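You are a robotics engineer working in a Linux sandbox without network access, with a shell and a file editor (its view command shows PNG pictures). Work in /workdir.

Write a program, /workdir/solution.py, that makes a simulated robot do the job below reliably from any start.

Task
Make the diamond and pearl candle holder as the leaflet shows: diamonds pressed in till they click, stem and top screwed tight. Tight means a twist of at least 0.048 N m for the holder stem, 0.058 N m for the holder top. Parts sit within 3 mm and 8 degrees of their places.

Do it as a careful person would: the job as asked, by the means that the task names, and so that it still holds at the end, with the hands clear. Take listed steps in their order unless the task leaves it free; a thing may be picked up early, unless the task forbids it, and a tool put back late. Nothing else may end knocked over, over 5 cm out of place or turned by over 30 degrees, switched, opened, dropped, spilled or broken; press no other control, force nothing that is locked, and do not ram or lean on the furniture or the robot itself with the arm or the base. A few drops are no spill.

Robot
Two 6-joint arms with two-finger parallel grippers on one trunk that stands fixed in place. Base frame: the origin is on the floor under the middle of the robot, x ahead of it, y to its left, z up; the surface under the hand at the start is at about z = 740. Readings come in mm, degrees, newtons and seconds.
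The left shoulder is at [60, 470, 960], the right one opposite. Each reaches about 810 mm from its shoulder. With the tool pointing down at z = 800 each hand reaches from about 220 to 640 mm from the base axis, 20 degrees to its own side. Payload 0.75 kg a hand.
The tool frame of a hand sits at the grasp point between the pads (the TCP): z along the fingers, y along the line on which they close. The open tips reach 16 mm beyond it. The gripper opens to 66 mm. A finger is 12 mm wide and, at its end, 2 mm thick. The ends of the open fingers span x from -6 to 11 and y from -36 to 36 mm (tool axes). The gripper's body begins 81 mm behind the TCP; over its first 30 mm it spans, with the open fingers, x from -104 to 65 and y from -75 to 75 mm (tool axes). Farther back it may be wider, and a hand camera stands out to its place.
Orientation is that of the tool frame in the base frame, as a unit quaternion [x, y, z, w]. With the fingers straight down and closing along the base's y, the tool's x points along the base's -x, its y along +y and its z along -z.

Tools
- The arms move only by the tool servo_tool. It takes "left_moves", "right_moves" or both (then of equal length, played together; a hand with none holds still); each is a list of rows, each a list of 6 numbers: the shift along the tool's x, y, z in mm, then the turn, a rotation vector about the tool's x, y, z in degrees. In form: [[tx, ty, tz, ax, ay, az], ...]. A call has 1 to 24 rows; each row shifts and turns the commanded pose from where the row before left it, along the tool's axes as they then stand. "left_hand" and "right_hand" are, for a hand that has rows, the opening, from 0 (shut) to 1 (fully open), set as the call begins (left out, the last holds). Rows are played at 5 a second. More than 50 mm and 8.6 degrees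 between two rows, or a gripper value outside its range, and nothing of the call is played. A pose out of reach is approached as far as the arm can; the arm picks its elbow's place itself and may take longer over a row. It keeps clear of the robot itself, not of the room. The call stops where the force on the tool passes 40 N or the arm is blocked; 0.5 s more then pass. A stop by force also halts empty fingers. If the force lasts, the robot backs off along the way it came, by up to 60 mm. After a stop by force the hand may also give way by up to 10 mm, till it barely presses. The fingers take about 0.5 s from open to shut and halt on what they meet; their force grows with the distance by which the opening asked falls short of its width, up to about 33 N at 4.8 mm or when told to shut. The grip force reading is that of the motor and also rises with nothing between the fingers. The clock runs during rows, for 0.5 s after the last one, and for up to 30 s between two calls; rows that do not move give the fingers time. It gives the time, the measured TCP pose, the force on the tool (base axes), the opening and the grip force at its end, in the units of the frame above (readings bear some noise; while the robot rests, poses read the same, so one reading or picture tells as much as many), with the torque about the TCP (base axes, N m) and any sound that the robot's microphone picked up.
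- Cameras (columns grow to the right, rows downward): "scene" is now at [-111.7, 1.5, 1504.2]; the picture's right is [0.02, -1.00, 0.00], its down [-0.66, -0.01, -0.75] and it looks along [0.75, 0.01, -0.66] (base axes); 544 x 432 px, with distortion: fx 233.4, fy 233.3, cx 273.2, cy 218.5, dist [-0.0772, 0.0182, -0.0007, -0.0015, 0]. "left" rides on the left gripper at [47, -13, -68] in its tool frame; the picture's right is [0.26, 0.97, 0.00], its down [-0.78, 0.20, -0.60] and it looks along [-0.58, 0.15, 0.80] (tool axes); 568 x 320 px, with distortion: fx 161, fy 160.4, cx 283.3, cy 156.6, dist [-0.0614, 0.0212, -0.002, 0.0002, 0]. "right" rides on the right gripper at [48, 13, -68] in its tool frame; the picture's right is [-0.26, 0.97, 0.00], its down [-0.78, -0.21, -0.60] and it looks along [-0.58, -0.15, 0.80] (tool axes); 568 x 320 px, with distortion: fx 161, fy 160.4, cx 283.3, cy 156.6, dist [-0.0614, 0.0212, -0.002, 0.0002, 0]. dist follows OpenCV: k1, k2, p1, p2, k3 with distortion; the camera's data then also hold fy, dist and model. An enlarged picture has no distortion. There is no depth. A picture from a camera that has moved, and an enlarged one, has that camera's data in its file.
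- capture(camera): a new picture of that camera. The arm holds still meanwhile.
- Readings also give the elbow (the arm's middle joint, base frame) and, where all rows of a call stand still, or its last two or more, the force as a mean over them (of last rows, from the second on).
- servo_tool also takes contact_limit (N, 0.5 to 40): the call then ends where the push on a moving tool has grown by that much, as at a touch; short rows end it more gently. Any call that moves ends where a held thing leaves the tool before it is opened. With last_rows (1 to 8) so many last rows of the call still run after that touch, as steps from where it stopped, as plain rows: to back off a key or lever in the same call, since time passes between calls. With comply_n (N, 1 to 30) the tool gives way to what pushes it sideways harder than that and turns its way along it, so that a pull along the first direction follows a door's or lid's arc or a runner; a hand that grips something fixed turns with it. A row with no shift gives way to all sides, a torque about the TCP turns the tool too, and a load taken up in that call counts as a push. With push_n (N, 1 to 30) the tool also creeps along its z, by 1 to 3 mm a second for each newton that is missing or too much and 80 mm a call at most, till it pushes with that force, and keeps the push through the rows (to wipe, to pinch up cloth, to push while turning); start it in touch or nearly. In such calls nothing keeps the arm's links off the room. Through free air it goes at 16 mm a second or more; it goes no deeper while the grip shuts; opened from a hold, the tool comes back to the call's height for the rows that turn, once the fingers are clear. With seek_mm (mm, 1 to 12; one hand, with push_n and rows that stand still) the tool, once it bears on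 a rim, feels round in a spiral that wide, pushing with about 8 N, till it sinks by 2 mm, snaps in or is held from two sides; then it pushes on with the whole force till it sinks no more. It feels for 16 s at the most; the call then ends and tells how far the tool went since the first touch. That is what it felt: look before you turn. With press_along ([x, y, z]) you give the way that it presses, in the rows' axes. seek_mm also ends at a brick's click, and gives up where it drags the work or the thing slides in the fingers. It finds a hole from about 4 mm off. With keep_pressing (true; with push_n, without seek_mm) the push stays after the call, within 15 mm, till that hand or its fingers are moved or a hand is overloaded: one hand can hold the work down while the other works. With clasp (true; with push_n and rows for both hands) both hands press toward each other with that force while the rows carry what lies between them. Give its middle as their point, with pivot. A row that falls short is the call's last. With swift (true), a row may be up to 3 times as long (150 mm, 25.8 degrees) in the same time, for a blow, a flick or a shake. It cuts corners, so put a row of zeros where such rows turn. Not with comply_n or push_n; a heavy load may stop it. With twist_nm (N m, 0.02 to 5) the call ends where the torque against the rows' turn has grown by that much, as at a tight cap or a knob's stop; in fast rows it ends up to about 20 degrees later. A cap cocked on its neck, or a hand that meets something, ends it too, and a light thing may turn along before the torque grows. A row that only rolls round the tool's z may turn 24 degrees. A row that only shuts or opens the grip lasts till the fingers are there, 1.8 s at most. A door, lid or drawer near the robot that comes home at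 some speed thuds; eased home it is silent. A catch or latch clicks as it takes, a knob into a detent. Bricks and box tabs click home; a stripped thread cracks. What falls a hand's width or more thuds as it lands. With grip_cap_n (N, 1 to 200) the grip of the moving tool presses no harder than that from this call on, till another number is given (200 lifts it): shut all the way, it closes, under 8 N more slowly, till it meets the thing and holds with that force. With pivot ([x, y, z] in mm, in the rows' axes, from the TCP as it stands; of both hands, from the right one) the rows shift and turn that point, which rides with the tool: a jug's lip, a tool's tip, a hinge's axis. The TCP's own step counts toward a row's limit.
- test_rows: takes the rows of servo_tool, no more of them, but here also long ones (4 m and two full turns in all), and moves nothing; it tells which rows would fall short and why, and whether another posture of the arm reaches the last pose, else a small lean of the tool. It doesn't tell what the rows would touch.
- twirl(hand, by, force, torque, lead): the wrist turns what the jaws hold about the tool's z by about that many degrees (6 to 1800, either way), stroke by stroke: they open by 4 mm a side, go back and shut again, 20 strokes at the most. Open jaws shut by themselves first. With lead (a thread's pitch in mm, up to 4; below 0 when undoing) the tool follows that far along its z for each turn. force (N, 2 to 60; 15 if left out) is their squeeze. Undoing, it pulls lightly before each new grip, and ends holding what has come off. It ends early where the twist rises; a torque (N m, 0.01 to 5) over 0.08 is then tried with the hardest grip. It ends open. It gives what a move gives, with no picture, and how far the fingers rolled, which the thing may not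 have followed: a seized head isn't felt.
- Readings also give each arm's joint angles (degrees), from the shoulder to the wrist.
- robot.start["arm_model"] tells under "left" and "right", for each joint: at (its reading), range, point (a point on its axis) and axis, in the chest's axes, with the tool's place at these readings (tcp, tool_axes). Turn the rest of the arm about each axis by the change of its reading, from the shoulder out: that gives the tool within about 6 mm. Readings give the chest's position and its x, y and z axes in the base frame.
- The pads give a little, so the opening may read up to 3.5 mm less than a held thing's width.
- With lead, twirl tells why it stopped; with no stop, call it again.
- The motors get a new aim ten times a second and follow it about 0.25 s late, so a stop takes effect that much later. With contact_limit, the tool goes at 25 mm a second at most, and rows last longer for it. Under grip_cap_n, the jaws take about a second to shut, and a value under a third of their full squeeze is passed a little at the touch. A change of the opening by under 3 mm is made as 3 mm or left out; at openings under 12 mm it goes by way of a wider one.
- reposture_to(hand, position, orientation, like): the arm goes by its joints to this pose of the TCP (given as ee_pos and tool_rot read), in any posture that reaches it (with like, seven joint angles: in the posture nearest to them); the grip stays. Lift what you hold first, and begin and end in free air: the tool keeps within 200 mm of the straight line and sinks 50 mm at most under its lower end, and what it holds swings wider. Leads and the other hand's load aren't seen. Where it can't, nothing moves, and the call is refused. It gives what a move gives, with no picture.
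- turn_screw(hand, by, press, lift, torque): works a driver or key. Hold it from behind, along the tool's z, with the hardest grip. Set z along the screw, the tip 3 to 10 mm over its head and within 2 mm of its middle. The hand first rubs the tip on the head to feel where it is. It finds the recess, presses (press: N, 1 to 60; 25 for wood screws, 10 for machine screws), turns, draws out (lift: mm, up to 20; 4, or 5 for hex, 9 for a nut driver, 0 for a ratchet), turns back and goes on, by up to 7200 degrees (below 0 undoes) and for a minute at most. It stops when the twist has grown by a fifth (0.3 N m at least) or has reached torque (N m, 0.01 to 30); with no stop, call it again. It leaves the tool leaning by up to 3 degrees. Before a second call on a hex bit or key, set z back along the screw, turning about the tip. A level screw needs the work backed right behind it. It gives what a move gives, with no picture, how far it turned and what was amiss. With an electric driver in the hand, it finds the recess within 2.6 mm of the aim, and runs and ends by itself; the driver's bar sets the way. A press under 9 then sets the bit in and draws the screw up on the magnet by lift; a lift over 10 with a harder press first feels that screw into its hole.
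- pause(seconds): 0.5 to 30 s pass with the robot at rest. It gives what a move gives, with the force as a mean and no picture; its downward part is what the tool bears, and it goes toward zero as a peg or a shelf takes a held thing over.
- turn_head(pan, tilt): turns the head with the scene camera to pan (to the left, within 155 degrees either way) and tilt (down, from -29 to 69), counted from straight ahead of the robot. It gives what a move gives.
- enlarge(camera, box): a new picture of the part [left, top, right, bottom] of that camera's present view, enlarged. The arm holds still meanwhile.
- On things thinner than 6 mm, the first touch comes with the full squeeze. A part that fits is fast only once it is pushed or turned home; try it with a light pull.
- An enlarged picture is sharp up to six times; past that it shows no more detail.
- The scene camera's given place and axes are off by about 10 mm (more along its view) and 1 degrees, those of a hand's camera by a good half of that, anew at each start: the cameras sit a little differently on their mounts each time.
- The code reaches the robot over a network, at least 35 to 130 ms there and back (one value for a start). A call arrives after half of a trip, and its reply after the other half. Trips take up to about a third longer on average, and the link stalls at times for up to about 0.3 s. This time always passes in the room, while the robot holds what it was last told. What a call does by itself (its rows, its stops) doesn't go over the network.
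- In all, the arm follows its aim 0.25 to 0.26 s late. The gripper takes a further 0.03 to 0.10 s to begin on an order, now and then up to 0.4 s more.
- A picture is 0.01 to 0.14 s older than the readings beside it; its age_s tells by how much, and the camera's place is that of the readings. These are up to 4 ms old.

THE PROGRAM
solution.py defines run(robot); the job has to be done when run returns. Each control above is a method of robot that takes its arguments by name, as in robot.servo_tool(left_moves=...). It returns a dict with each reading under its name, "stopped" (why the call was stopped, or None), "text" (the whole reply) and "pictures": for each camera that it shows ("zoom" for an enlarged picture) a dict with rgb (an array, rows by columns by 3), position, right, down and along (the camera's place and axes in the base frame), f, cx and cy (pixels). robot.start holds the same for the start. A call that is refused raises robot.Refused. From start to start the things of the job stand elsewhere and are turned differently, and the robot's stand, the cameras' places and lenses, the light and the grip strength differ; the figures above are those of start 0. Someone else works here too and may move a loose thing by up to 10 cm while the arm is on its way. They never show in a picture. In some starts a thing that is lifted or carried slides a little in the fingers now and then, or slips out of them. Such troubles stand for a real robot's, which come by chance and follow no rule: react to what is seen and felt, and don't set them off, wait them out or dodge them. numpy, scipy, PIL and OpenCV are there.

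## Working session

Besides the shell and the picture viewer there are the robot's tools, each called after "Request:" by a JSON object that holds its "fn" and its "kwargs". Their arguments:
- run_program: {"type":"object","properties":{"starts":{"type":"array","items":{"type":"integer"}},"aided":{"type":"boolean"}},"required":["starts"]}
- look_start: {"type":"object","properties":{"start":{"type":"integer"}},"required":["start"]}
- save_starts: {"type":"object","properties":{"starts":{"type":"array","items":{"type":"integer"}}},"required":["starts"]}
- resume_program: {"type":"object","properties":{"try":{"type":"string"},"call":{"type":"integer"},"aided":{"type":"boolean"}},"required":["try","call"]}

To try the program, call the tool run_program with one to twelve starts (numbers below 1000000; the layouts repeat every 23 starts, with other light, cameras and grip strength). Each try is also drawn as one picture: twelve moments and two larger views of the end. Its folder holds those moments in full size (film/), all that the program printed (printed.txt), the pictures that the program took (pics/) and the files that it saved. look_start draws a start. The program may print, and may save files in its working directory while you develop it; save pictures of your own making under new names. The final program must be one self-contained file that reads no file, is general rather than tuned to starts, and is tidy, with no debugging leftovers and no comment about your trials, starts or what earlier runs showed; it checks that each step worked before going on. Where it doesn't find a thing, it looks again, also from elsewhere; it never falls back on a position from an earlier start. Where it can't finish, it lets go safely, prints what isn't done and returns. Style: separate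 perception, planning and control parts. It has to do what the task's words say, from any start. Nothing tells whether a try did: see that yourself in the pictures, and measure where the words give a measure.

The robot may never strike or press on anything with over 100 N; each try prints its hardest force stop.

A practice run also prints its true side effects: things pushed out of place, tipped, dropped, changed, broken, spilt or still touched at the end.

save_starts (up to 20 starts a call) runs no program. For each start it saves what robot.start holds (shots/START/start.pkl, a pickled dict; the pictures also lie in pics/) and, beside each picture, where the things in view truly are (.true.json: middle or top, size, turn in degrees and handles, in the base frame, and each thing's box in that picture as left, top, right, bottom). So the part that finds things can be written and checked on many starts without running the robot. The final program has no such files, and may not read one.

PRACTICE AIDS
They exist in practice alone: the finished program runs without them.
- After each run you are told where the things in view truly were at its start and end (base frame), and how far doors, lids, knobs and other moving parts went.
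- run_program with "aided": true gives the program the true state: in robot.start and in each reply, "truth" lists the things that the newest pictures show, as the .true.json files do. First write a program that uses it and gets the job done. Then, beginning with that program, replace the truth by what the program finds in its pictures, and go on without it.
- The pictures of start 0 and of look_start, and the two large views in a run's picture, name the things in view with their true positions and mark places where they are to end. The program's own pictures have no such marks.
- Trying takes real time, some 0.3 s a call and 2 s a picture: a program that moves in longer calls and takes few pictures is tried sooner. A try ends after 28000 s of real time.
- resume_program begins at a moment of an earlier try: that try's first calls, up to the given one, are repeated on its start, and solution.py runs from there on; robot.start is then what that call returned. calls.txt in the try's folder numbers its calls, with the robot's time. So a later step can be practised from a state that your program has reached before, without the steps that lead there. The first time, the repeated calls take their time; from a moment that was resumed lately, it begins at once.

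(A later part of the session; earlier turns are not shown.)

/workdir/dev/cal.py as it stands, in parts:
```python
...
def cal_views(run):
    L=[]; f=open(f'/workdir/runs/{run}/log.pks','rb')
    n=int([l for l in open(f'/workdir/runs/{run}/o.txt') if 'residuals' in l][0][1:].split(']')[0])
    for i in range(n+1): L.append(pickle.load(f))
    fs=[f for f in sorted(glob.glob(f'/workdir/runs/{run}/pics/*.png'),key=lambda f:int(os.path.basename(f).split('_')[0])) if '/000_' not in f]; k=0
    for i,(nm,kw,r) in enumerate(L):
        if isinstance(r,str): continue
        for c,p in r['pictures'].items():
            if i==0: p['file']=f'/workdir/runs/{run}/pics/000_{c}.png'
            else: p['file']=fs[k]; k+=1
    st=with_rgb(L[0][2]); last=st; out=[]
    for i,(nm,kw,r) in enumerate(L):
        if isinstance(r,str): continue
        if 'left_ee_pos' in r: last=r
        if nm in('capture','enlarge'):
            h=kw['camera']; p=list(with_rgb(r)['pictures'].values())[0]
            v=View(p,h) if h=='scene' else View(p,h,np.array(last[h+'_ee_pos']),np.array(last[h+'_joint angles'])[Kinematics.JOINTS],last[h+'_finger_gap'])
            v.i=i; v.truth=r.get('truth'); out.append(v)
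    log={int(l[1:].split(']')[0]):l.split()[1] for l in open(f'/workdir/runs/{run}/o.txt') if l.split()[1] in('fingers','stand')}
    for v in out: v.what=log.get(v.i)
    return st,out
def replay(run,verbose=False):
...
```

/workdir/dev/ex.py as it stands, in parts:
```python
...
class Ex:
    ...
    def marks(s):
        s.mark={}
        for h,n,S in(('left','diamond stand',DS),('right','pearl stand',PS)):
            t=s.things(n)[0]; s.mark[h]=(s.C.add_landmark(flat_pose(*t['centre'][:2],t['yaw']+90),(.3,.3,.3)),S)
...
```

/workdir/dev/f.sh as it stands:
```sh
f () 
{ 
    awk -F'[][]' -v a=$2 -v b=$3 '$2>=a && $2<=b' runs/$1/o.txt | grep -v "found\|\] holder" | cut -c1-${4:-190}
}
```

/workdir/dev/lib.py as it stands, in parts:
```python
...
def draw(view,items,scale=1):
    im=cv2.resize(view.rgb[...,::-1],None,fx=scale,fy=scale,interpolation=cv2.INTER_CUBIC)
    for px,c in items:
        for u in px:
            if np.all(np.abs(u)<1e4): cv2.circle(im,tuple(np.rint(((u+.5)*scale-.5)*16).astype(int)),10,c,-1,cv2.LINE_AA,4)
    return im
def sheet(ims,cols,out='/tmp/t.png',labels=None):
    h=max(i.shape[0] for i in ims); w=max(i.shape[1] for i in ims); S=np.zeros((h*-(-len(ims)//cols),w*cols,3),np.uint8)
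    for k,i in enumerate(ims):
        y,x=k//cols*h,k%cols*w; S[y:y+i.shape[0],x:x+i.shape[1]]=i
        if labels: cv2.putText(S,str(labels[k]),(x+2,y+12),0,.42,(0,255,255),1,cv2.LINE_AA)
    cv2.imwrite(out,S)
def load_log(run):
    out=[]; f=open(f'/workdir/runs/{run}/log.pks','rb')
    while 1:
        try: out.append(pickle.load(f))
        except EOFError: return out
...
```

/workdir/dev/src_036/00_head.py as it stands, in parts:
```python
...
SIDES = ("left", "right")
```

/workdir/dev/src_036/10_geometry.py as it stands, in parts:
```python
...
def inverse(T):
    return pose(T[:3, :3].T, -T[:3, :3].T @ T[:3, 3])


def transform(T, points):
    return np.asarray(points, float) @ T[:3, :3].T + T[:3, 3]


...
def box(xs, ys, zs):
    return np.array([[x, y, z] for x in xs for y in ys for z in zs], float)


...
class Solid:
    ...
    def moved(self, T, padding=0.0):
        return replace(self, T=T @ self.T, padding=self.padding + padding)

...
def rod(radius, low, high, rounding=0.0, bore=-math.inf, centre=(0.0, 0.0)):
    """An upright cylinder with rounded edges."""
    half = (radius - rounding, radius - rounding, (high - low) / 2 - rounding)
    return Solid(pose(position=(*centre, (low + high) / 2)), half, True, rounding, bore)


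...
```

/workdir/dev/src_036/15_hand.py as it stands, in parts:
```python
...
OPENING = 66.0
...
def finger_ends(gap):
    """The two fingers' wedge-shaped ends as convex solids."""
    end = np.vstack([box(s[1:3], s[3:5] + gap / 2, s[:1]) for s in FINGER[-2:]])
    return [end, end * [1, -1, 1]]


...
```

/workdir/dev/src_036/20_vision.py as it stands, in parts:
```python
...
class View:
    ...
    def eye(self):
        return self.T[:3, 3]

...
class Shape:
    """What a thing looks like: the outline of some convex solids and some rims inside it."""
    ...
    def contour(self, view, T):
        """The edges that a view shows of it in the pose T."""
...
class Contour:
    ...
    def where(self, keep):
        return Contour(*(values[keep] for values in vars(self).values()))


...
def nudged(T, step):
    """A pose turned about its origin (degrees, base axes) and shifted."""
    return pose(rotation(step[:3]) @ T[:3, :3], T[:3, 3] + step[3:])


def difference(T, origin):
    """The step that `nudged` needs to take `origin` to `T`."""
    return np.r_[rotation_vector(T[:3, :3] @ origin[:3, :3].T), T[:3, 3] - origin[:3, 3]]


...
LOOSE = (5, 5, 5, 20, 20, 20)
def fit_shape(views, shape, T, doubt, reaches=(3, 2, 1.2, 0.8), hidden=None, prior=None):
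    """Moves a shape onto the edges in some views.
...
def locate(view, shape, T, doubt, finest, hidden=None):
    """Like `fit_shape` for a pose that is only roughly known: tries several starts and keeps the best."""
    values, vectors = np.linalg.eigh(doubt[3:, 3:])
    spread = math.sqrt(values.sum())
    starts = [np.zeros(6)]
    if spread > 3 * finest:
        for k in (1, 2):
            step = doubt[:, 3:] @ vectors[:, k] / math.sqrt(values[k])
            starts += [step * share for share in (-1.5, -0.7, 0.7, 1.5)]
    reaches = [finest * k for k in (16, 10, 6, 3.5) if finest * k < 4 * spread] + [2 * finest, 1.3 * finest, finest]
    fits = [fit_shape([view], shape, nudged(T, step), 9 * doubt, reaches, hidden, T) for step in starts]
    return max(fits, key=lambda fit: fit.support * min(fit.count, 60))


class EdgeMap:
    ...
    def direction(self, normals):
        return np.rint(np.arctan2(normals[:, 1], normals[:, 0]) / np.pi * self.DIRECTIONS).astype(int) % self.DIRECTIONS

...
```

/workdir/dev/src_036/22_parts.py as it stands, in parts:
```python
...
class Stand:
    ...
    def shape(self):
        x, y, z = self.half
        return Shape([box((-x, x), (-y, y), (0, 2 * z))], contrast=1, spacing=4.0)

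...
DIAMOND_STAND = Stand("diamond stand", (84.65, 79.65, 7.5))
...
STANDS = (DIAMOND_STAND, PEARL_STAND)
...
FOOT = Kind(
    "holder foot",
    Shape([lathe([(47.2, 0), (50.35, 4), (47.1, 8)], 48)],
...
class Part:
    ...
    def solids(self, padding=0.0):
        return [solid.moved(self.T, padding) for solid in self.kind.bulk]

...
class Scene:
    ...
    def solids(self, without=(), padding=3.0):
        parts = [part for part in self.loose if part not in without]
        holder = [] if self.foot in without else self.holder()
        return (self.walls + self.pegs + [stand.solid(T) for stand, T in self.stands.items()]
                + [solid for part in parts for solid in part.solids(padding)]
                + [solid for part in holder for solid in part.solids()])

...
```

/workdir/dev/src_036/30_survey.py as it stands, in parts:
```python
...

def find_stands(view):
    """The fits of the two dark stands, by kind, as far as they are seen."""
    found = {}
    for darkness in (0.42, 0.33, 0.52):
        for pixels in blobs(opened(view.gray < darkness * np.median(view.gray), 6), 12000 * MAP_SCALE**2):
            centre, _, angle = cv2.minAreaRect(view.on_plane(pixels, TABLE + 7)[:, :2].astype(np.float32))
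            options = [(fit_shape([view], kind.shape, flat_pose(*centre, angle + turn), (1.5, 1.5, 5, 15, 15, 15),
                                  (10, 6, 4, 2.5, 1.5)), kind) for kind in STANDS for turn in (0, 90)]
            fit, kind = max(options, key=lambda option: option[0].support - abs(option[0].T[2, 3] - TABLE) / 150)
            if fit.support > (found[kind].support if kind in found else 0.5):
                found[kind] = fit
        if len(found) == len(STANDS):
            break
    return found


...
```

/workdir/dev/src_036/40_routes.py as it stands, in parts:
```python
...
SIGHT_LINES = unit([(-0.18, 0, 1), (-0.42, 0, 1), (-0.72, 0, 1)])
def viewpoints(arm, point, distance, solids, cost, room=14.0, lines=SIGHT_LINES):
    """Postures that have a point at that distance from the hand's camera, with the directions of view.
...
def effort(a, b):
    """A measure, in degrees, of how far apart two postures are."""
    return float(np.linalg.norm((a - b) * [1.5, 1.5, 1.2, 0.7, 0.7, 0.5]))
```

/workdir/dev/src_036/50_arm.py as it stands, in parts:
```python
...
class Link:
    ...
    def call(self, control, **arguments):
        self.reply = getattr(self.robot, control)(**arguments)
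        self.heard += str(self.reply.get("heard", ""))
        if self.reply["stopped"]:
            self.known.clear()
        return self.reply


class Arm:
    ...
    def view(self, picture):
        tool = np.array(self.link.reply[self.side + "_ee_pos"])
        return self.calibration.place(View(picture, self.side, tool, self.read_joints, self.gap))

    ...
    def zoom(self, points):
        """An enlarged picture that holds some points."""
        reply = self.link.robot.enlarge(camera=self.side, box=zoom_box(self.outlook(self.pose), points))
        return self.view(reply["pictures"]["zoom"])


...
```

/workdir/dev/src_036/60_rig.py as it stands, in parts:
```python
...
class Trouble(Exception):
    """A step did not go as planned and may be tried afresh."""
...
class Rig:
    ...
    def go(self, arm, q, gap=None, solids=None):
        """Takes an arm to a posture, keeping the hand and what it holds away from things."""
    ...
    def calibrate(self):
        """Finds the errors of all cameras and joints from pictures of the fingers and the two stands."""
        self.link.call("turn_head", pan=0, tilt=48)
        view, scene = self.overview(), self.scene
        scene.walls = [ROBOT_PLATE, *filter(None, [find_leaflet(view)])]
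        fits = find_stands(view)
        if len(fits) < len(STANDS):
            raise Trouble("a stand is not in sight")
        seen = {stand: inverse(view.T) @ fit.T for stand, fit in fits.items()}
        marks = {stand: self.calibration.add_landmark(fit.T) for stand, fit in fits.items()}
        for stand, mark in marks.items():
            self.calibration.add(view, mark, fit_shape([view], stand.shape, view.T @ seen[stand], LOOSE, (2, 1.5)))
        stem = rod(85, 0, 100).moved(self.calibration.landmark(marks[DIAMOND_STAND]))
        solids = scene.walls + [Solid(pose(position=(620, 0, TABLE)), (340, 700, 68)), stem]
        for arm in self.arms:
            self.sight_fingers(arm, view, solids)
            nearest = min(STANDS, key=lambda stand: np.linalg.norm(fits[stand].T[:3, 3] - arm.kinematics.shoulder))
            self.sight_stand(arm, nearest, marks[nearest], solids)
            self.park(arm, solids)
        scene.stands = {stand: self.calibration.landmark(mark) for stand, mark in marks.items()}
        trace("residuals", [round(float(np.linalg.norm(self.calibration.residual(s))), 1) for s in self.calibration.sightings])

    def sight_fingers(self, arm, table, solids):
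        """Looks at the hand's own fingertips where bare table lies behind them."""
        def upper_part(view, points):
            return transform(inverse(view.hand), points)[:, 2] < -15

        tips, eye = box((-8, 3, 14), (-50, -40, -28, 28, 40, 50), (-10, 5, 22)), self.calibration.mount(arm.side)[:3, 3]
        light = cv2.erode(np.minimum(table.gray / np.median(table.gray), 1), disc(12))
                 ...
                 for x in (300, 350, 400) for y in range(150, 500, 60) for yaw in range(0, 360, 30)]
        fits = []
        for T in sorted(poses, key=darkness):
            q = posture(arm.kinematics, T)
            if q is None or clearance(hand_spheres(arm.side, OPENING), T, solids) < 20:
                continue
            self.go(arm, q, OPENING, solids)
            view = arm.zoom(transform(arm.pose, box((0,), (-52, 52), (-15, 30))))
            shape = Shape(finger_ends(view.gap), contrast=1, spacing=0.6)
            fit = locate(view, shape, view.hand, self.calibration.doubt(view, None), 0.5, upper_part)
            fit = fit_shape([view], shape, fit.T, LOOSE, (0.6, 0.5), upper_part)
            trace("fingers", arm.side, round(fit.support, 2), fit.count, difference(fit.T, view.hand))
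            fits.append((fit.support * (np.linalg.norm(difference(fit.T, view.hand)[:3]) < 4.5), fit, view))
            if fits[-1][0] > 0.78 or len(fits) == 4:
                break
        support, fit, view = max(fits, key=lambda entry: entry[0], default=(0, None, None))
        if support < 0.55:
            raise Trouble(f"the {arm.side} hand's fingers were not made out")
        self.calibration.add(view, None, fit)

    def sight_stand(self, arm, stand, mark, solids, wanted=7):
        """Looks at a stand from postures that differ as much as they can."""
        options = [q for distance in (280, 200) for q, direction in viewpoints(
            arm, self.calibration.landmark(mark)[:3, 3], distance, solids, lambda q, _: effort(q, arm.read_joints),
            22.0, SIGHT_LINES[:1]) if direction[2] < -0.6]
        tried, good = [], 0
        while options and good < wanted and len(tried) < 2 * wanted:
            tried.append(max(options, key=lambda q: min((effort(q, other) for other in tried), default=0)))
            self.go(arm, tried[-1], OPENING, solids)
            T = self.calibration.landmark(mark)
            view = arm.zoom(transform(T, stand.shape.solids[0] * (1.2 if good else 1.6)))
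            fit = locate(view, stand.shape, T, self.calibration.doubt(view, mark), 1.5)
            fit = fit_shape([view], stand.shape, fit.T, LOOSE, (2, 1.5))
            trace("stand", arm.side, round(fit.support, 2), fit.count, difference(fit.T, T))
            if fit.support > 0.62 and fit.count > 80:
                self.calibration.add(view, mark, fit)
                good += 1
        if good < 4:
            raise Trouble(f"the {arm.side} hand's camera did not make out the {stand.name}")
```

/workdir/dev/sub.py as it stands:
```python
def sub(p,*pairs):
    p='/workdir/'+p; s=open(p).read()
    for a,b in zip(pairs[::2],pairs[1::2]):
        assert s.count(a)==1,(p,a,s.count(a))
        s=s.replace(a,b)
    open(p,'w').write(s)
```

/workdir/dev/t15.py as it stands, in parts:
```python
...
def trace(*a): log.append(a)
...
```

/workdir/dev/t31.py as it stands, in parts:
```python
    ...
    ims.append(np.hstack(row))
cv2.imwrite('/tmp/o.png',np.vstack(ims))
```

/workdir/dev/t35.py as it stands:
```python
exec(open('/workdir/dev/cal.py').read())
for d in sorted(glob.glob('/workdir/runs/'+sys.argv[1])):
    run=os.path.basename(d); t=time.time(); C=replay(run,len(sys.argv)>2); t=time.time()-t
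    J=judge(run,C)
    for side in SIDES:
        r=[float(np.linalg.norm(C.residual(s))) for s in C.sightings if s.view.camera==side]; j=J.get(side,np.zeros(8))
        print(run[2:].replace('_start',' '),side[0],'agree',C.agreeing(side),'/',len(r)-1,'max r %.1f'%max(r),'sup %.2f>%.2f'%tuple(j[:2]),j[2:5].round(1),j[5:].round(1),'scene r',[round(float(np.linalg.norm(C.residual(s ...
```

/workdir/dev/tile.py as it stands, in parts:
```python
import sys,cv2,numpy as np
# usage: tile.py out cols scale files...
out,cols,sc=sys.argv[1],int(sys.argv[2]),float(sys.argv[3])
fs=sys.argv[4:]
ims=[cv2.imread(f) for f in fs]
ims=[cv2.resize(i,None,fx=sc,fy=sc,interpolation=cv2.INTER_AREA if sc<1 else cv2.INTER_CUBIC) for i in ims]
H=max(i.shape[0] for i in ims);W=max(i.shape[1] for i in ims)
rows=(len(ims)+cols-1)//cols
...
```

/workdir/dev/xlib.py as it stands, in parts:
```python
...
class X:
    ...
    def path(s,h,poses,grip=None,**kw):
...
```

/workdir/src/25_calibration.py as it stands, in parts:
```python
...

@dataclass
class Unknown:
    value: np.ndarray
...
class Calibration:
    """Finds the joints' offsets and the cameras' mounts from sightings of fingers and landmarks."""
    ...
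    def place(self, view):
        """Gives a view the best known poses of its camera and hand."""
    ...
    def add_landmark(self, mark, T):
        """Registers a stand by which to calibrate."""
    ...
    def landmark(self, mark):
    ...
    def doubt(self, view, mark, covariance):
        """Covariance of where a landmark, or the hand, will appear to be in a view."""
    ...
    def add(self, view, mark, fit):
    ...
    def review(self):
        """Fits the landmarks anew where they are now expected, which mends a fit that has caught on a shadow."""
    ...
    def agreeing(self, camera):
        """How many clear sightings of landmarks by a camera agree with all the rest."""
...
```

```bash
cd /workdir; grep -h "fingers [lr]" runs/03[56]*/o.txt | cut -c1-100; cat > /tmp/t.py <<'E'
exec(open('/workdir/dev/cal.py').read())
ims=[]
for run,side in(('036_start11','right'),('036_start10','left')):
    C=replay(run); s=[s for s in C.sightings if s.view.camera==side and not s.mark][0]; v=C.place(s.view)
    sh=Shape(finger_ends(v.gap),contrast=1,spacing=.6); print(difference(v.T@s.seen,v.hand),C.unknowns['mount',side].value,C.unknowns['offsets',side].value,v.gap)
    ims.append(draw(v,[(sh.contour(v,v.hand).pixels,(0,0,255)),(sh.contour(v,v.T@s.seen).pixels,(0,255,0))],1.4))
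sheet(ims,2,'/tmp/o.png')
E
python3 /tmp/t.py
```

```text
[16] fingers left 1.0 216 [-0.43  0.23  0.1   0.74  3.45  4.17]
[37] fingers right 1.0 209 [-0.31  0.71  0.07 -2.06  6.63  5.04]
[16] fingers left 0.98 274 [ 0.3  -0.19 -1.04  0.15  1.79 -3.86]
[38] fingers right 0.99 220 [-0.63  0.83  0.38  4.98 -6.61  4.19]
[16] fingers left 1.0 241 [-0.79 -0.13  0.13  0.54  5.06  0.3 ]
[37] fingers right 0.99 249 [-0.44  0.64 -0.15  0.99 -0.97  0.18]
[16] fingers left 0.98 231 [-0.21 -0.02 -0.44 -3.7   4.11  2.39]
[41] fingers right 1.0 242 [-0.55  0.07  0.15 -4.72  4.05  1.08]
[16] fingers left 0.7 284 [-1.59  0.76 -3.94  3.16 -2.15 -4.59]
[18] fingers left 0.87 257 [ 0.45 -0.52  1.39  1.48 -5.09 -0.97]
[43] fingers right 1.0 209 [-1.03  0.51  0.78  6.13 -3.31  6.22]
[16] fingers left 0.99 227 [-1.34  0.07  0.09 -9.61  0.69  2.3 ]
[42] fingers right 0.86 226 [ 1.17 -0.06  2.03  2.42 -4.79  2.52]
[16] fingers left 1.0 243 [ 0.02 -0.75 -0.64  5.84 -3.4   2.54]
[40] fingers right 1.0 201 [ 0.41 -0.36  0.12 -9.63  3.09  6.69]
[16] fingers left 1.0 257 [-0.1   0.56 -0.26  2.16 -3.94 -0.14]
[39] fingers right 0.99 282 [ 0.24 -0.23 -0.32 -2.66  7.06 -6.31]
[16] fingers left 0.99 245 [-0.67 -0.23 -0.73  2.74 -3.65  1.93]
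[37] fingers right 0.99 246 [ 0.08 -0.06 -0.05  4.6   2.09 -0.52]
[16] fingers left 1.0 172 [ 0.16 -0.21 -0.02 -7.84  6.95 10.1 ]
[40] fingers right 0.99 187 [ 0.26 -0.82 -0.43 -1.25 -2.09  9.11]
[16] fingers left 1.0 163 [-0.74 -0.19 -0.27 -2.54  5.56 11.85]
[41] fingers right 0.98 274 [-0.42  0.75  0.38 -2.61  1.8  -3.74]
[16] fingers left 0.98 234 [-0.72 -0.21 -0.69 -7.17 -0.96  1.68]
[42] fingers right 0.99 275 [ 0.6  -0.22 -0.03 -4.06 -5.17 -6.21]
[ 1.09  0.25  2.18 -2.91 -4.46 14.23] [  0.27   0.11  -0.08   1.57   3.52 -12.35] [ 0.72  0.29 -0.45 -1.24 -0.56 -0.47] 65.9
[ 0.73 -0.45  0.94 -1.42 -3.65  7.06] [ 0.02 -0.04  0.48  2.46  2.78 -8.07] [-0.41  0.17  0.05 -1.26  1.61  2.32] 66.0
```

View /tmp/o.png

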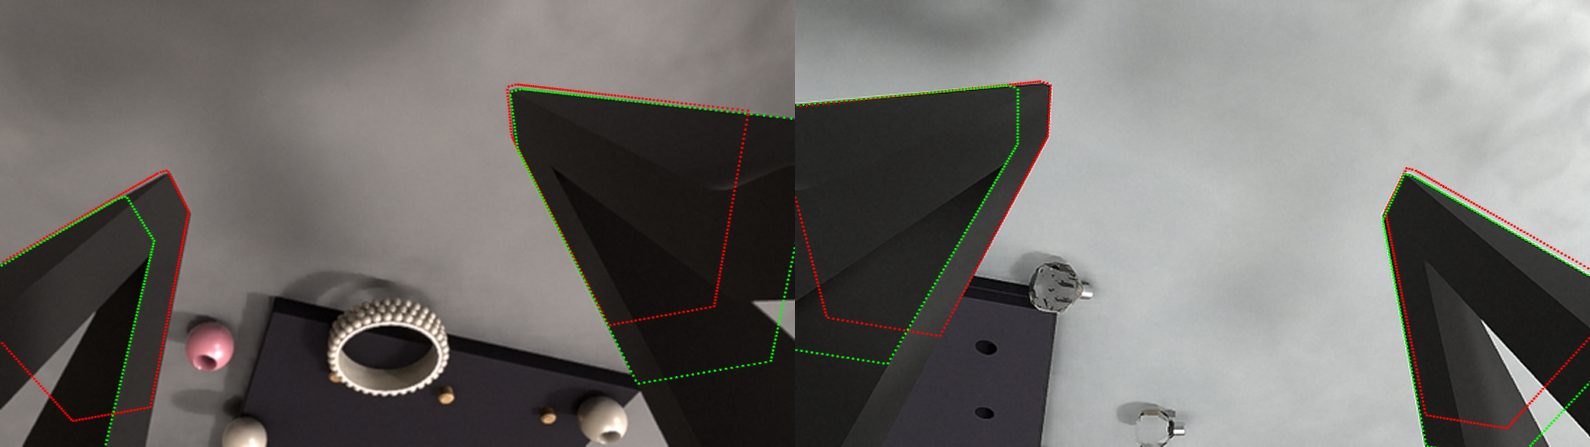

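```bash
cd /workdir; cat > /tmp/t.py <<'E'
exec(open('/workdir/dev/cal.py').read())
up=lambda view,points: transform(inverse(view.hand),points)[:,2]<-15
rng=np.random.default_rng(0)
def loc(view,shape,T,doubt,finest,hidden,mode):
    values,vectors=np.linalg.eigh(doubt[3:,3:]); spread=math.sqrt(values.sum())
    steps=doubt[:,3:]@vectors/np.sqrt(values)
    G={0:[(0,0,0)]+[(0,s,0) for s in(-1.5,-.7,.7,1.5)]+[(0,0,s) for s in(-1.5,-.7,.7,1.5)],1:box(*[(-1.3,0,1.3)]*3),2:np.vstack([box(*[(-1.1,1.1)]*3),np.eye(3)*1.8,-np.eye(3)*1.8,[0,0,0]])}[mode]
    reaches=[finest*k for k in(16,10,6,3.5) if finest*k<4*spread]+[2*finest,1.3*finest,finest]
    return max([fit_shape([view],shape,nudged(T,steps@np.array(g,float)),9*doubt,reaches,hidden,T) for g in G],key=lambda f:f.support*min(f.count,60))
ok=np.zeros(3);n=0;S=[]
for run in('036_start11','036_start10','036_start7','036_start4'):
    C=replay(run); st,_=cal_views(run); C0=Calibration(st)
    for side in SIDES:
        v=C.place([s for s in C.sightings if s.view.camera==side and not s.mark][0].view); Tt=v.T.copy(); H=v.hand.copy(); D=C0.doubt(v,None,C0.covariance); v.T=Tt; v.hand=H
        sh=Shape(finger_ends(v.gap),contrast=1,spacing=.6)
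        for k in range(6):
            T=nudged(H,rng.multivariate_normal(np.zeros(6),D)); n+=1; r=[]
            for m in range(3):
                f=loc(v,sh,T,D,.5,up,m); f=fit_shape([v],sh,f.T,LOOSE,(.6,.5),up); ok[m]+=f.support>.94; r.append(round(f.support,2))
            if min(r)<.94: print(run,side,(T[:3,3]-H[:3,3]).round(),r)
print(ok,n)
E
time python3 /tmp/t.py
```

```text
036_start4 right [-17.   2.  -6.] [0.19, 1.0, 1.0]
[47. 48. 48.] 48
real	0m50.172s
user	0m47.921s
sys	0m0.687s
```

```bash
cd /workdir; cat > /tmp/e.py <<'E'
exec(open('dev/sub.py').read())
sub('src/20_vision.py','''    spread = math.sqrt(values.sum())
    starts = [np.zeros(6)]
    if spread > 3 * finest:
        for k in (1, 2):
            step = doubt[:, 3:] @ vectors[:, k] / math.sqrt(values[k])
            starts += [step * share for share in (-1.5, -0.7, 0.7, 1.5)]
''','''    spread, shares = math.sqrt(values.sum()), np.vstack([np.zeros(3), 1.8 * np.eye(3), -1.8 * np.eye(3), box(*[(-1.1, 1.1)] * 3)])
    starts = shares @ (doubt[:, 3:] @ vectors / np.sqrt(values)).T
''')
sub('src/60_rig.py','''        marks = {stand: self.calibration.add_landmark(fit.T) for stand, fit in fits.items()}
        for stand, mark in marks.items():
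            self.calibration.add(view, mark, fit_shape([view], stand.shape, view.T @ seen[stand], LOOSE, (2, 1.5)))
        stem = rod(85, 0, 100).moved(self.calibration.landmark(marks[DIAMOND_STAND]))
''','''        for stand, fit in fits.items():
            self.calibration.add_landmark(stand, fit.T)
        for stand in fits:
            self.calibration.add(view, stand, fit_shape([view], stand.shape, view.T @ seen[stand], LOOSE, (2, 1.5)))
        stem = rod(85, 0, 100).moved(self.calibration.landmark(DIAMOND_STAND))
''','''self.sight_stand(arm, nearest, marks[nearest], solids)''','''self.sight_stand(arm, nearest, solids)''',
'''{stand: self.calibration.landmark(mark) for stand, mark in marks.items()}''','''{stand: self.calibration.landmark(stand) for stand in STANDS}''',
'''        self.link.call("turn_head", pan=0, tilt=48)
''','''        self.link.call("turn_head", pan=0, tilt=48)
        self.calibration.sightings.clear()
''',
'''self.calibration.doubt(view, None), 0.5''','''self.calibration.doubt(view, None, self.calibration.covariance), 0.5''',
'''if fits[-1][0] > 0.78 or len(fits) == 4:''','''if fits[-1][0] > 0.95 or len(fits) == 5:''','if support < 0.55:','if support < 0.8:')
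s=open('src/60_rig.py').read()
a=s.index('    def sight_stand(')
s=s[:a]+'''    def sight_stand(self, arm, stand, solids, wanted=8):
        """Looks at a stand from postures that differ as much as they can, until enough of the looks agree."""
        calibration, tried, unseen = self.calibration, [], self.calibration.covariance
        options = [q for distance in (280, 200) for q, direction in viewpoints(
            arm, calibration.landmark(stand)[:3, 3], distance, solids, lambda q, _: effort(q, arm.read_joints),
            22.0, SIGHT_LINES[:1]) if direction[2] < -0.6]
        while options and calibration.agreeing(arm.side) < wanted and len(tried) < 2 * wanted:
            tried.append(max(options, key=lambda q: min((effort(q, other) for other in tried), default=0)))
            self.go(arm, tried[-1], OPENING, solids)
            T = calibration.landmark(stand)
            view = arm.zoom(transform(T, stand.shape.solids[0] * (1.2 if len(tried) > 1 else 1.6)))
            fit = locate(view, stand.shape, T, calibration.doubt(view, stand, (unseen + calibration.covariance) / 2), 1.5)
            fit = fit_shape([view], stand.shape, fit.T, LOOSE, (2, 1.5))
            trace("stand", arm.side, round(fit.support, 2), fit.count, difference(fit.T, T))
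            if fit.support > 0.55 and fit.count > 70:
                calibration.add(view, stand, fit)
            if len(tried) >= wanted:
                calibration.review()
        if calibration.agreeing(arm.side) < wanted / 2:
            raise Trouble(f"the {arm.side} hand's camera did not make out the {stand.name}")
'''
open('src/60_rig.py','w').write(s)
E
python3 /tmp/e.py; python3 dev/t35.py '036*' | cut -c1-110
```

```text
6 10 l agree 7 / 7 max r 48.0 sup 0.66>0.66 [-2.8  5.4  0.1] [-3.2  5.1  0. ] scene r [1.4, 2.4]
6 10 r agree 7 / 7 max r 3.2 sup 0.84>0.77 [ 1.6  5.5 -0.2] [ 1.5  5.7 -0.2] scene r 6s
6 11 l agree 7 / 7 max r 3.1 sup 0.66>0.66 [1.7 3.9 0.1] [0.8 2.5 0.1] scene r [1.8, 3.1]
6 11 r agree 7 / 8 max r 75.8 sup 0.42>0.78 [4.7 4.5 3.8] [2.  1.3 0.1] scene r 6s
6 4 l agree 7 / 7 max r 4.2 sup 0.59>0.62 [-5.3 -2.1  0.3] [-4.6 -0.6  0.3] scene r [2.0, 2.2]
6 4 r agree 6 / 7 max r 8.3 sup 0.66>0.76 [-7.9 -3.   1.5] [-5.5 -2.3  0.5] scene r 5s
6 5 l agree 7 / 7 max r 4.3 sup 0.59>0.59 [-1.   1.2  1. ] [-1.4  1.4  1.2] scene r [0.9, 1.0]
6 5 r agree 7 / 7 max r 3.3 sup 0.84>0.81 [ 2.5  4.5 -0.1] [ 2.4  4.7 -0.1] scene r 5s
6 6 l agree 6 / 7 max r 6.6 sup 0.68>0.66 [-3.3 -1.5 -0.3] [-3.3 -1.5 -0.3] scene r [2.0, 2.2]
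6 6 r agree 7 / 7 max r 4.2 sup 0.77>0.77 [-2.5 -3.  -0.5] [-2.5 -3.  -0.4] scene r 5s
6 7 l agree 7 / 7 max r 2.7 sup 0.62>0.54 [5.  3.  0.5] [ 2.3 -0.3  0.4] scene r [0.8, 0.9]
6 7 r agree 5 / 8 max r 4.3 sup 0.81>0.82 [-5.6  1.4  1.3] [-3.  -1.2  1.2] scene r 5s
6 8 l agree 7 / 7 max r 3.5 sup 0.61>0.60 [-4.   2.2  0.2] [-4.1  2.   0.1] scene r [1.2, 1.1]
6 8 r agree 7 / 7 max r 4.7 sup 0.74>0.74 [0.3 3.  0.3] [ 0.4  3.7 -0.1] scene r 5s
6 9 l agree 7 / 7 max r 3.5 sup 0.59>0.58 [-0.7  1.8  0.2] [-0.3  2.9  0.2] scene r [1.0, 0.7]
6 9 r agree 7 / 7 max r 4.1 sup 0.58>0.55 [-1.3 -1.9  0.5] [-0.8 -2.3  0.5] scene r 5s
```

```bash
cd /workdir; . dev/f.sh; n=$(grep -m1 "STEP 11" runs/036_start9/o.txt | awk -F'[][]' '{print $2}'); f 036_start9 $n $((n+40)) 170 | grep -v "as pearl" | head -12; python3 dev/tile.py /tmp/o.png 1 1 $(ls runs/036_start9/fits/*_inspect.jpg | awk -F/ -v n=$n '{if (substr($NF,1,4)+0>n) print}' | head -1)
```

```text
[661]   sits sup 0.91 n 132 at [339.   -4.8 820.5] tilt 1 moved [0.1 0.5 0.2] 1 deg err [-1.  -1.8  0.5] truetilt 1
[661] === STEP 11 holder top t 1164 cpu 173 wall 1153
[675] inspect holder top sup 0.70 n 1404 at [678.   57.4 763.2] tilt 43 moved [0.  5.  0.3] 7 deg err [-1.   1.4  0.2] truetilt 43
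[675] grasp plan_grasp left inf None
[675] grasp plan_grasp right inf None
[675] grasp plan_grasp left inf None
[675] grasp plan_grasp right inf None
[679] inspect holder top sup 0.16 n 319 at [497.9 165.2 778.3] tilt 178 moved [ 19.6 -15.7  14.7] 137 deg err [-181.1  109.2   15.3] truetilt 43
[683] inspect holder top sup 0.42 n 611 at [475.7 162.4 773.4] tilt 97 moved [-9.1 19.3 -7.3] 89 deg err [-203.3  106.4   10.4] truetilt 43
[687] inspect holder top sup 0.29 n 503 at [488.  165.1 763.3] tilt 93 moved [ 12.2   2.7 -10.2] 170 deg err [-191.   109.1    0.3] truetilt 43
[692] onholder holder top sup 0.50 n 250 at [328.4 -18.3 872.3] tilt 175 moved [0. 0. 0.] 0 deg err [-350.6  -74.3  109.3] truetilt 43
[696] inspect holder top sup 0.30 n 826 at [339.7 -16.  880.4] tilt 65 moved [11.4  2.4  8.1] 113 deg err [-339.3  -72.   117.4] truetilt 43
```

View /tmp/o.png

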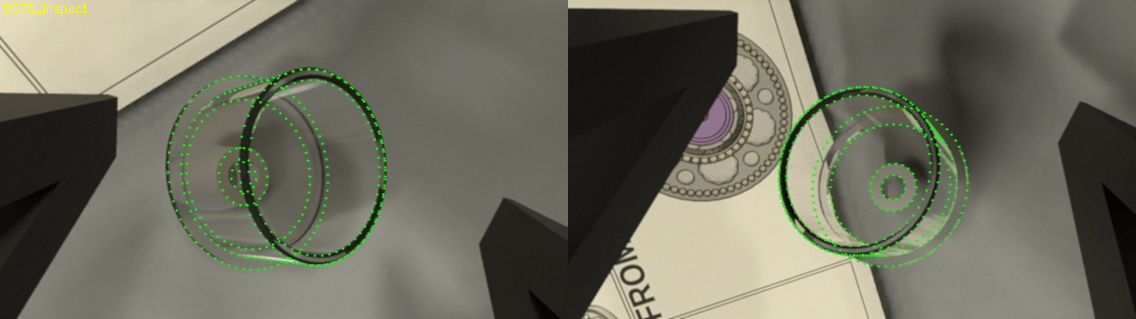

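```bash
cd /workdir; cat > dev/track.py <<'E'
# track.py RUN : when things truly moved (from aided replies)
exec(open('/workdir/dev/lib.py').read())
L=load_log(sys.argv[1]); known={}; names=sys.argv[2:] 
for i,(n,kw,r) in enumerate(L):
    if isinstance(r,str) or not r.get('truth'): continue
    for t in r['truth']:
        if names and not any(k in t['name'] for k in names) or t['name'] in('large diamond','large white pearl'): continue
        c=np.array(t['centre']); o=known.get(t['name'])
        if o is None: known[t['name']]=[c,i]
        elif np.linalg.norm(c-o[0])>2.5: print(t['name'],'calls',o[1],i,o[0],c,t['tilt']); known[t['name']]=[c,i]
        else: o[1]=i
E
python3 dev/track.py 036_start9 top stand band candle | head; cat > /tmp/t.py <<'E'
exec(open('/workdir/dev/cal.py').read())
up=lambda view,points: transform(inverse(view.hand),points)[:,2]<-15
for run,side in(('036_start11','right'),('036_start10','left')):
    C=replay(run); st,vs=cal_views(run); C0=Calibration(st)
    for v in [v for v in vs if v.camera==side and v.what=='fingers']:
        sh=Shape(finger_ends(v.gap),contrast=1,spacing=.6)
        C.place(v); f=fit_shape([v],sh,v.hand,LOOSE,(2,1,.6,.5),up); rel=inverse(v.T)@f.T; print('from stands',f.support,f.count)
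        C0.place(v); D=C0.doubt(v,None,C0.covariance); print(difference(v.T@rel,v.hand),np.sqrt(np.diag(D)))
        f=fit_shape([v],sh,v.T@rel,LOOSE,(1,.6,.5),up); print('true start, prior hand',f.support,f.count)
E
python3 /tmp/t.py
```

```text
holder top calls 355 356 [634.  31. 764.] [680.  57. 763.] 46
from stands 0.9935400059051084 260
[  0.76  -0.69  -0.09   5.68  -0.06 -11.61] [0.71 0.71 0.71 6.07 6.09 6.04]
true start, prior hand 0.6888204674021893 431
from stands 0.9855055767554045 264
[-0.82 -0.32 -0.49  2.57 -3.27 -8.54] [0.71 0.71 0.71 6.06 6.09 6.03]
true start, prior hand 0.6909434498058378 419
from stands 0.9760119823484756 264
[-0.44 -0.66 -0.42  3.88 -1.6  -8.51] [0.71 0.71 0.71 6.06 6.09 6.03]
true start, prior hand 0.6772995413438876 418
```

```bash
cd /workdir; python3 - <<'E'
exec(open('dev/sub.py').read())
sub('src/30_survey.py','''def find_stands(view):''','''def find_stands(view):''')
sub('src/25_calibration.py','''@dataclass
class Unknown:''','''class Fingertips(Shape):
    """The ends of a hand's own fingers, black against the table."""

    def __init__(self, gap):
        super().__init__(finger_ends(gap), contrast=1, spacing=0.6)

    def contour(self, view, T):
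        contour = super().contour(view, T)
        return contour.where(contour.points[:, 2] > -15)


def in_plain_sight(_, points):
    return np.zeros(len(points), bool)


@dataclass
class Unknown:''')
sub('src/60_rig.py','''        def upper_part(view, points):
            return transform(inverse(view.hand), points)[:, 2] < -15

''','','''            shape = Shape(finger_ends(view.gap), contrast=1, spacing=0.6)
''','''            shape = Fingertips(view.gap)
''','0.5, upper_part)','0.5, in_plain_sight)','(0.6, 0.5), upper_part)','(0.6, 0.5), in_plain_sight)')
sub('dev/cal.py',"up=lambda view,points: transform(inverse(view.hand),points)[:,2]<-15","up=in_plain_sight","Shape(finger_ends(v.gap),contrast=1,spacing=.6)","Fingertips(v.gap)")
E
python3 dev/t35.py '036_start1*' | cut -c1-110
cat > dev/track.py <<'E'
# track.py RUNGLOB : things that truly moved between surveys without being the step's part
exec(open('/workdir/dev/lib.py').read())
for d in sorted(glob.glob('/workdir/runs/'+sys.argv[1])):
    run=os.path.basename(d); L=load_log(run); prev=None
    for i,(n,kw,r) in enumerate(L):
        if n!='capture' or not r.get('truth'): continue
        cur=[(t['name'],np.array(t['centre']),t['tilt']) for t in r['truth']]; foot=[c for k,c,_ in cur if k=='holder foot']
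        if prev and foot:
            gone=[p for p in prev[0] if not any(k==p[0] and math.dist(c,p[1])<2.5 for k,c,_ in cur)]
            for k,c,t in cur:
                if any(k==p[0] and math.dist(c,p[1])<2.5 for p in prev[0]) or k!='holder foot' and math.dist(c[:2],foot[0][:2])<40: continue
                g=[p for p in gone if p[0]==k]
                if g:
                    p=min(g,key=lambda p:math.dist(p[1],c))
                    if not(k=='holder foot' and (p[1][0]>400 and c[0]<400 or math.dist(c,p[1])<5)): print(run[2:].replace('_start',' '),prev[1],i,k,p[1],p[2],'->',c,t,'d %.0f'%math.dist(c,p[1]))
        prev=cur,i
E
python3 dev/track.py '03[56]*'
```

```text
6 10 l agree 7 / 7 max r 4.8 sup 0.66>0.65 [-2.8  5.4  0.1] [-3.8  5.3 -0.4] scene r [1.4, 2.4]
6 10 r agree 7 / 7 max r 2.5 sup 0.84>0.77 [ 1.6  5.5 -0.2] [ 1.4  6.  -0.2] scene r 6s
6 11 l agree 7 / 7 max r 3.0 sup 0.66>0.66 [1.7 3.9 0.1] [0.8 2.4 0.1] scene r [1.8, 3.1]
6 11 r agree 7 / 8 max r 5.4 sup 0.42>0.79 [4.7 4.5 3.8] [ 1.9  1.3 -0. ] scene r 6s
5 0 57 164 large diamond [344.  57. 750.] 90 -> [ 346. -550.  753.] 180 d 607
5 1 468 524 holder stem [575.  70. 793.] 0 -> [297. 466. 962.] 28 d 513
5 2 635 662 holder top [ 593. -195.  776.] 0 -> [ 290. -472.  971.] 15 d 454
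5 2 662 683 holder top [ 290. -472.  971.] 15 -> [ 356. -202.  764.] 0 d 347
5 2 683 699 holder top [ 356. -202.  764.] 0 -> [ 353. -249.  763.] 43 d 47
6 10 131 188 holder stem [575. 270. 793.] 0 -> [580. 265. 793.] 0 d 7
6 10 131 188 diamond stand [520. 270. 747.] 0 -> [525. 267. 747.] 0 d 6
6 10 524 562 pearl band [ 427. -160.  758.] 24 -> [ 382. -138.  747.] 0 d 51
6 10 636 663 holder top [573. -36. 764.] 0 -> [ 287. -473.  972.] 30 d 562
6 10 663 684 holder top [ 287. -473.  972.] 30 -> [ 447. -355.  764.] 0 d 288
6 11 496 525 large white pearl [451. -18. 762.] 0 -> [455. -15. 762.] 0 d 5
6 11 496 525 large white pearl [ 525. -195.  762.] 0 -> [ 531. -191.  762.] 0 d 7
6 11 496 525 pearl band [ 436. -143.  759.] 0 -> [ 441. -140.  759.] 0 d 6
6 5 297 377 large diamond [574. 340. 750.] 90 -> [286. 469. 978.] 33 d 389
6 5 772 797 pearl band [ 537. -269.  759.] 0 -> [ 284. -473.  978.] 0 d 392
6 7 198 280 large diamond [410. 149. 753.] 180 -> [279. 466. 978.] 33 d 410
6 7 280 306 large diamond [279. 466. 978.] 33 -> [351. 197. 749.] 63 d 361
6 7 699 729 large white pearl [ 452. -254.  762.] 0 -> [ 294. -468.  980.] 1 d 344
6 7 699 729 large white pearl [ 452. -254.  762.] 0 -> [ 464. -282.  762.] 0 d 30
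6 7 729 750 large white pearl [ 294. -468.  980.] 1 -> [ 366. -200.  750.] 0 d 360
6 7 750 777 large white pearl [ 366. -200.  750.] 0 -> [ 293. -472.  982.] 1 d 365
6 7 777 800 large white pearl [ 293. -472.  982.] 1 -> [ 365. -202.  750.] 0 d 363
6 7 800 825 large white pearl [ 365. -202.  750.] 0 -> [ 294. -470.  982.] 0 d 362
6 7 825 846 large white pearl [ 294. -470.  982.] 0 -> [ 366. -202.  750.] 0 d 362
6 7 846 871 large white pearl [ 366. -202.  750.] 0 -> [ 293. -472.  982.] 0 d 363
6 7 871 892 large white pearl [ 293. -472.  982.] 0 -> [ 366. -202.  750.] 0 d 363
6 7 892 917 large white pearl [ 366. -202.  750.] 0 -> [ 292. -470.  984.] 0 d 363
6 7 917 938 large white pearl [ 292. -470.  984.] 0 -> [ 365. -202.  750.] 0 d 363
6 7 938 963 large white pearl [ 365. -202.  750.] 0 -> [ 292. -471.  982.] 0 d 363
6 9 64 105 large diamond [442. 143. 749.] 63 -> [285. 468. 978.] 33 d 427
6 9 340 434 holder top [634.  31. 764.] 0 -> [679.  56. 763.] 43 d 51
```

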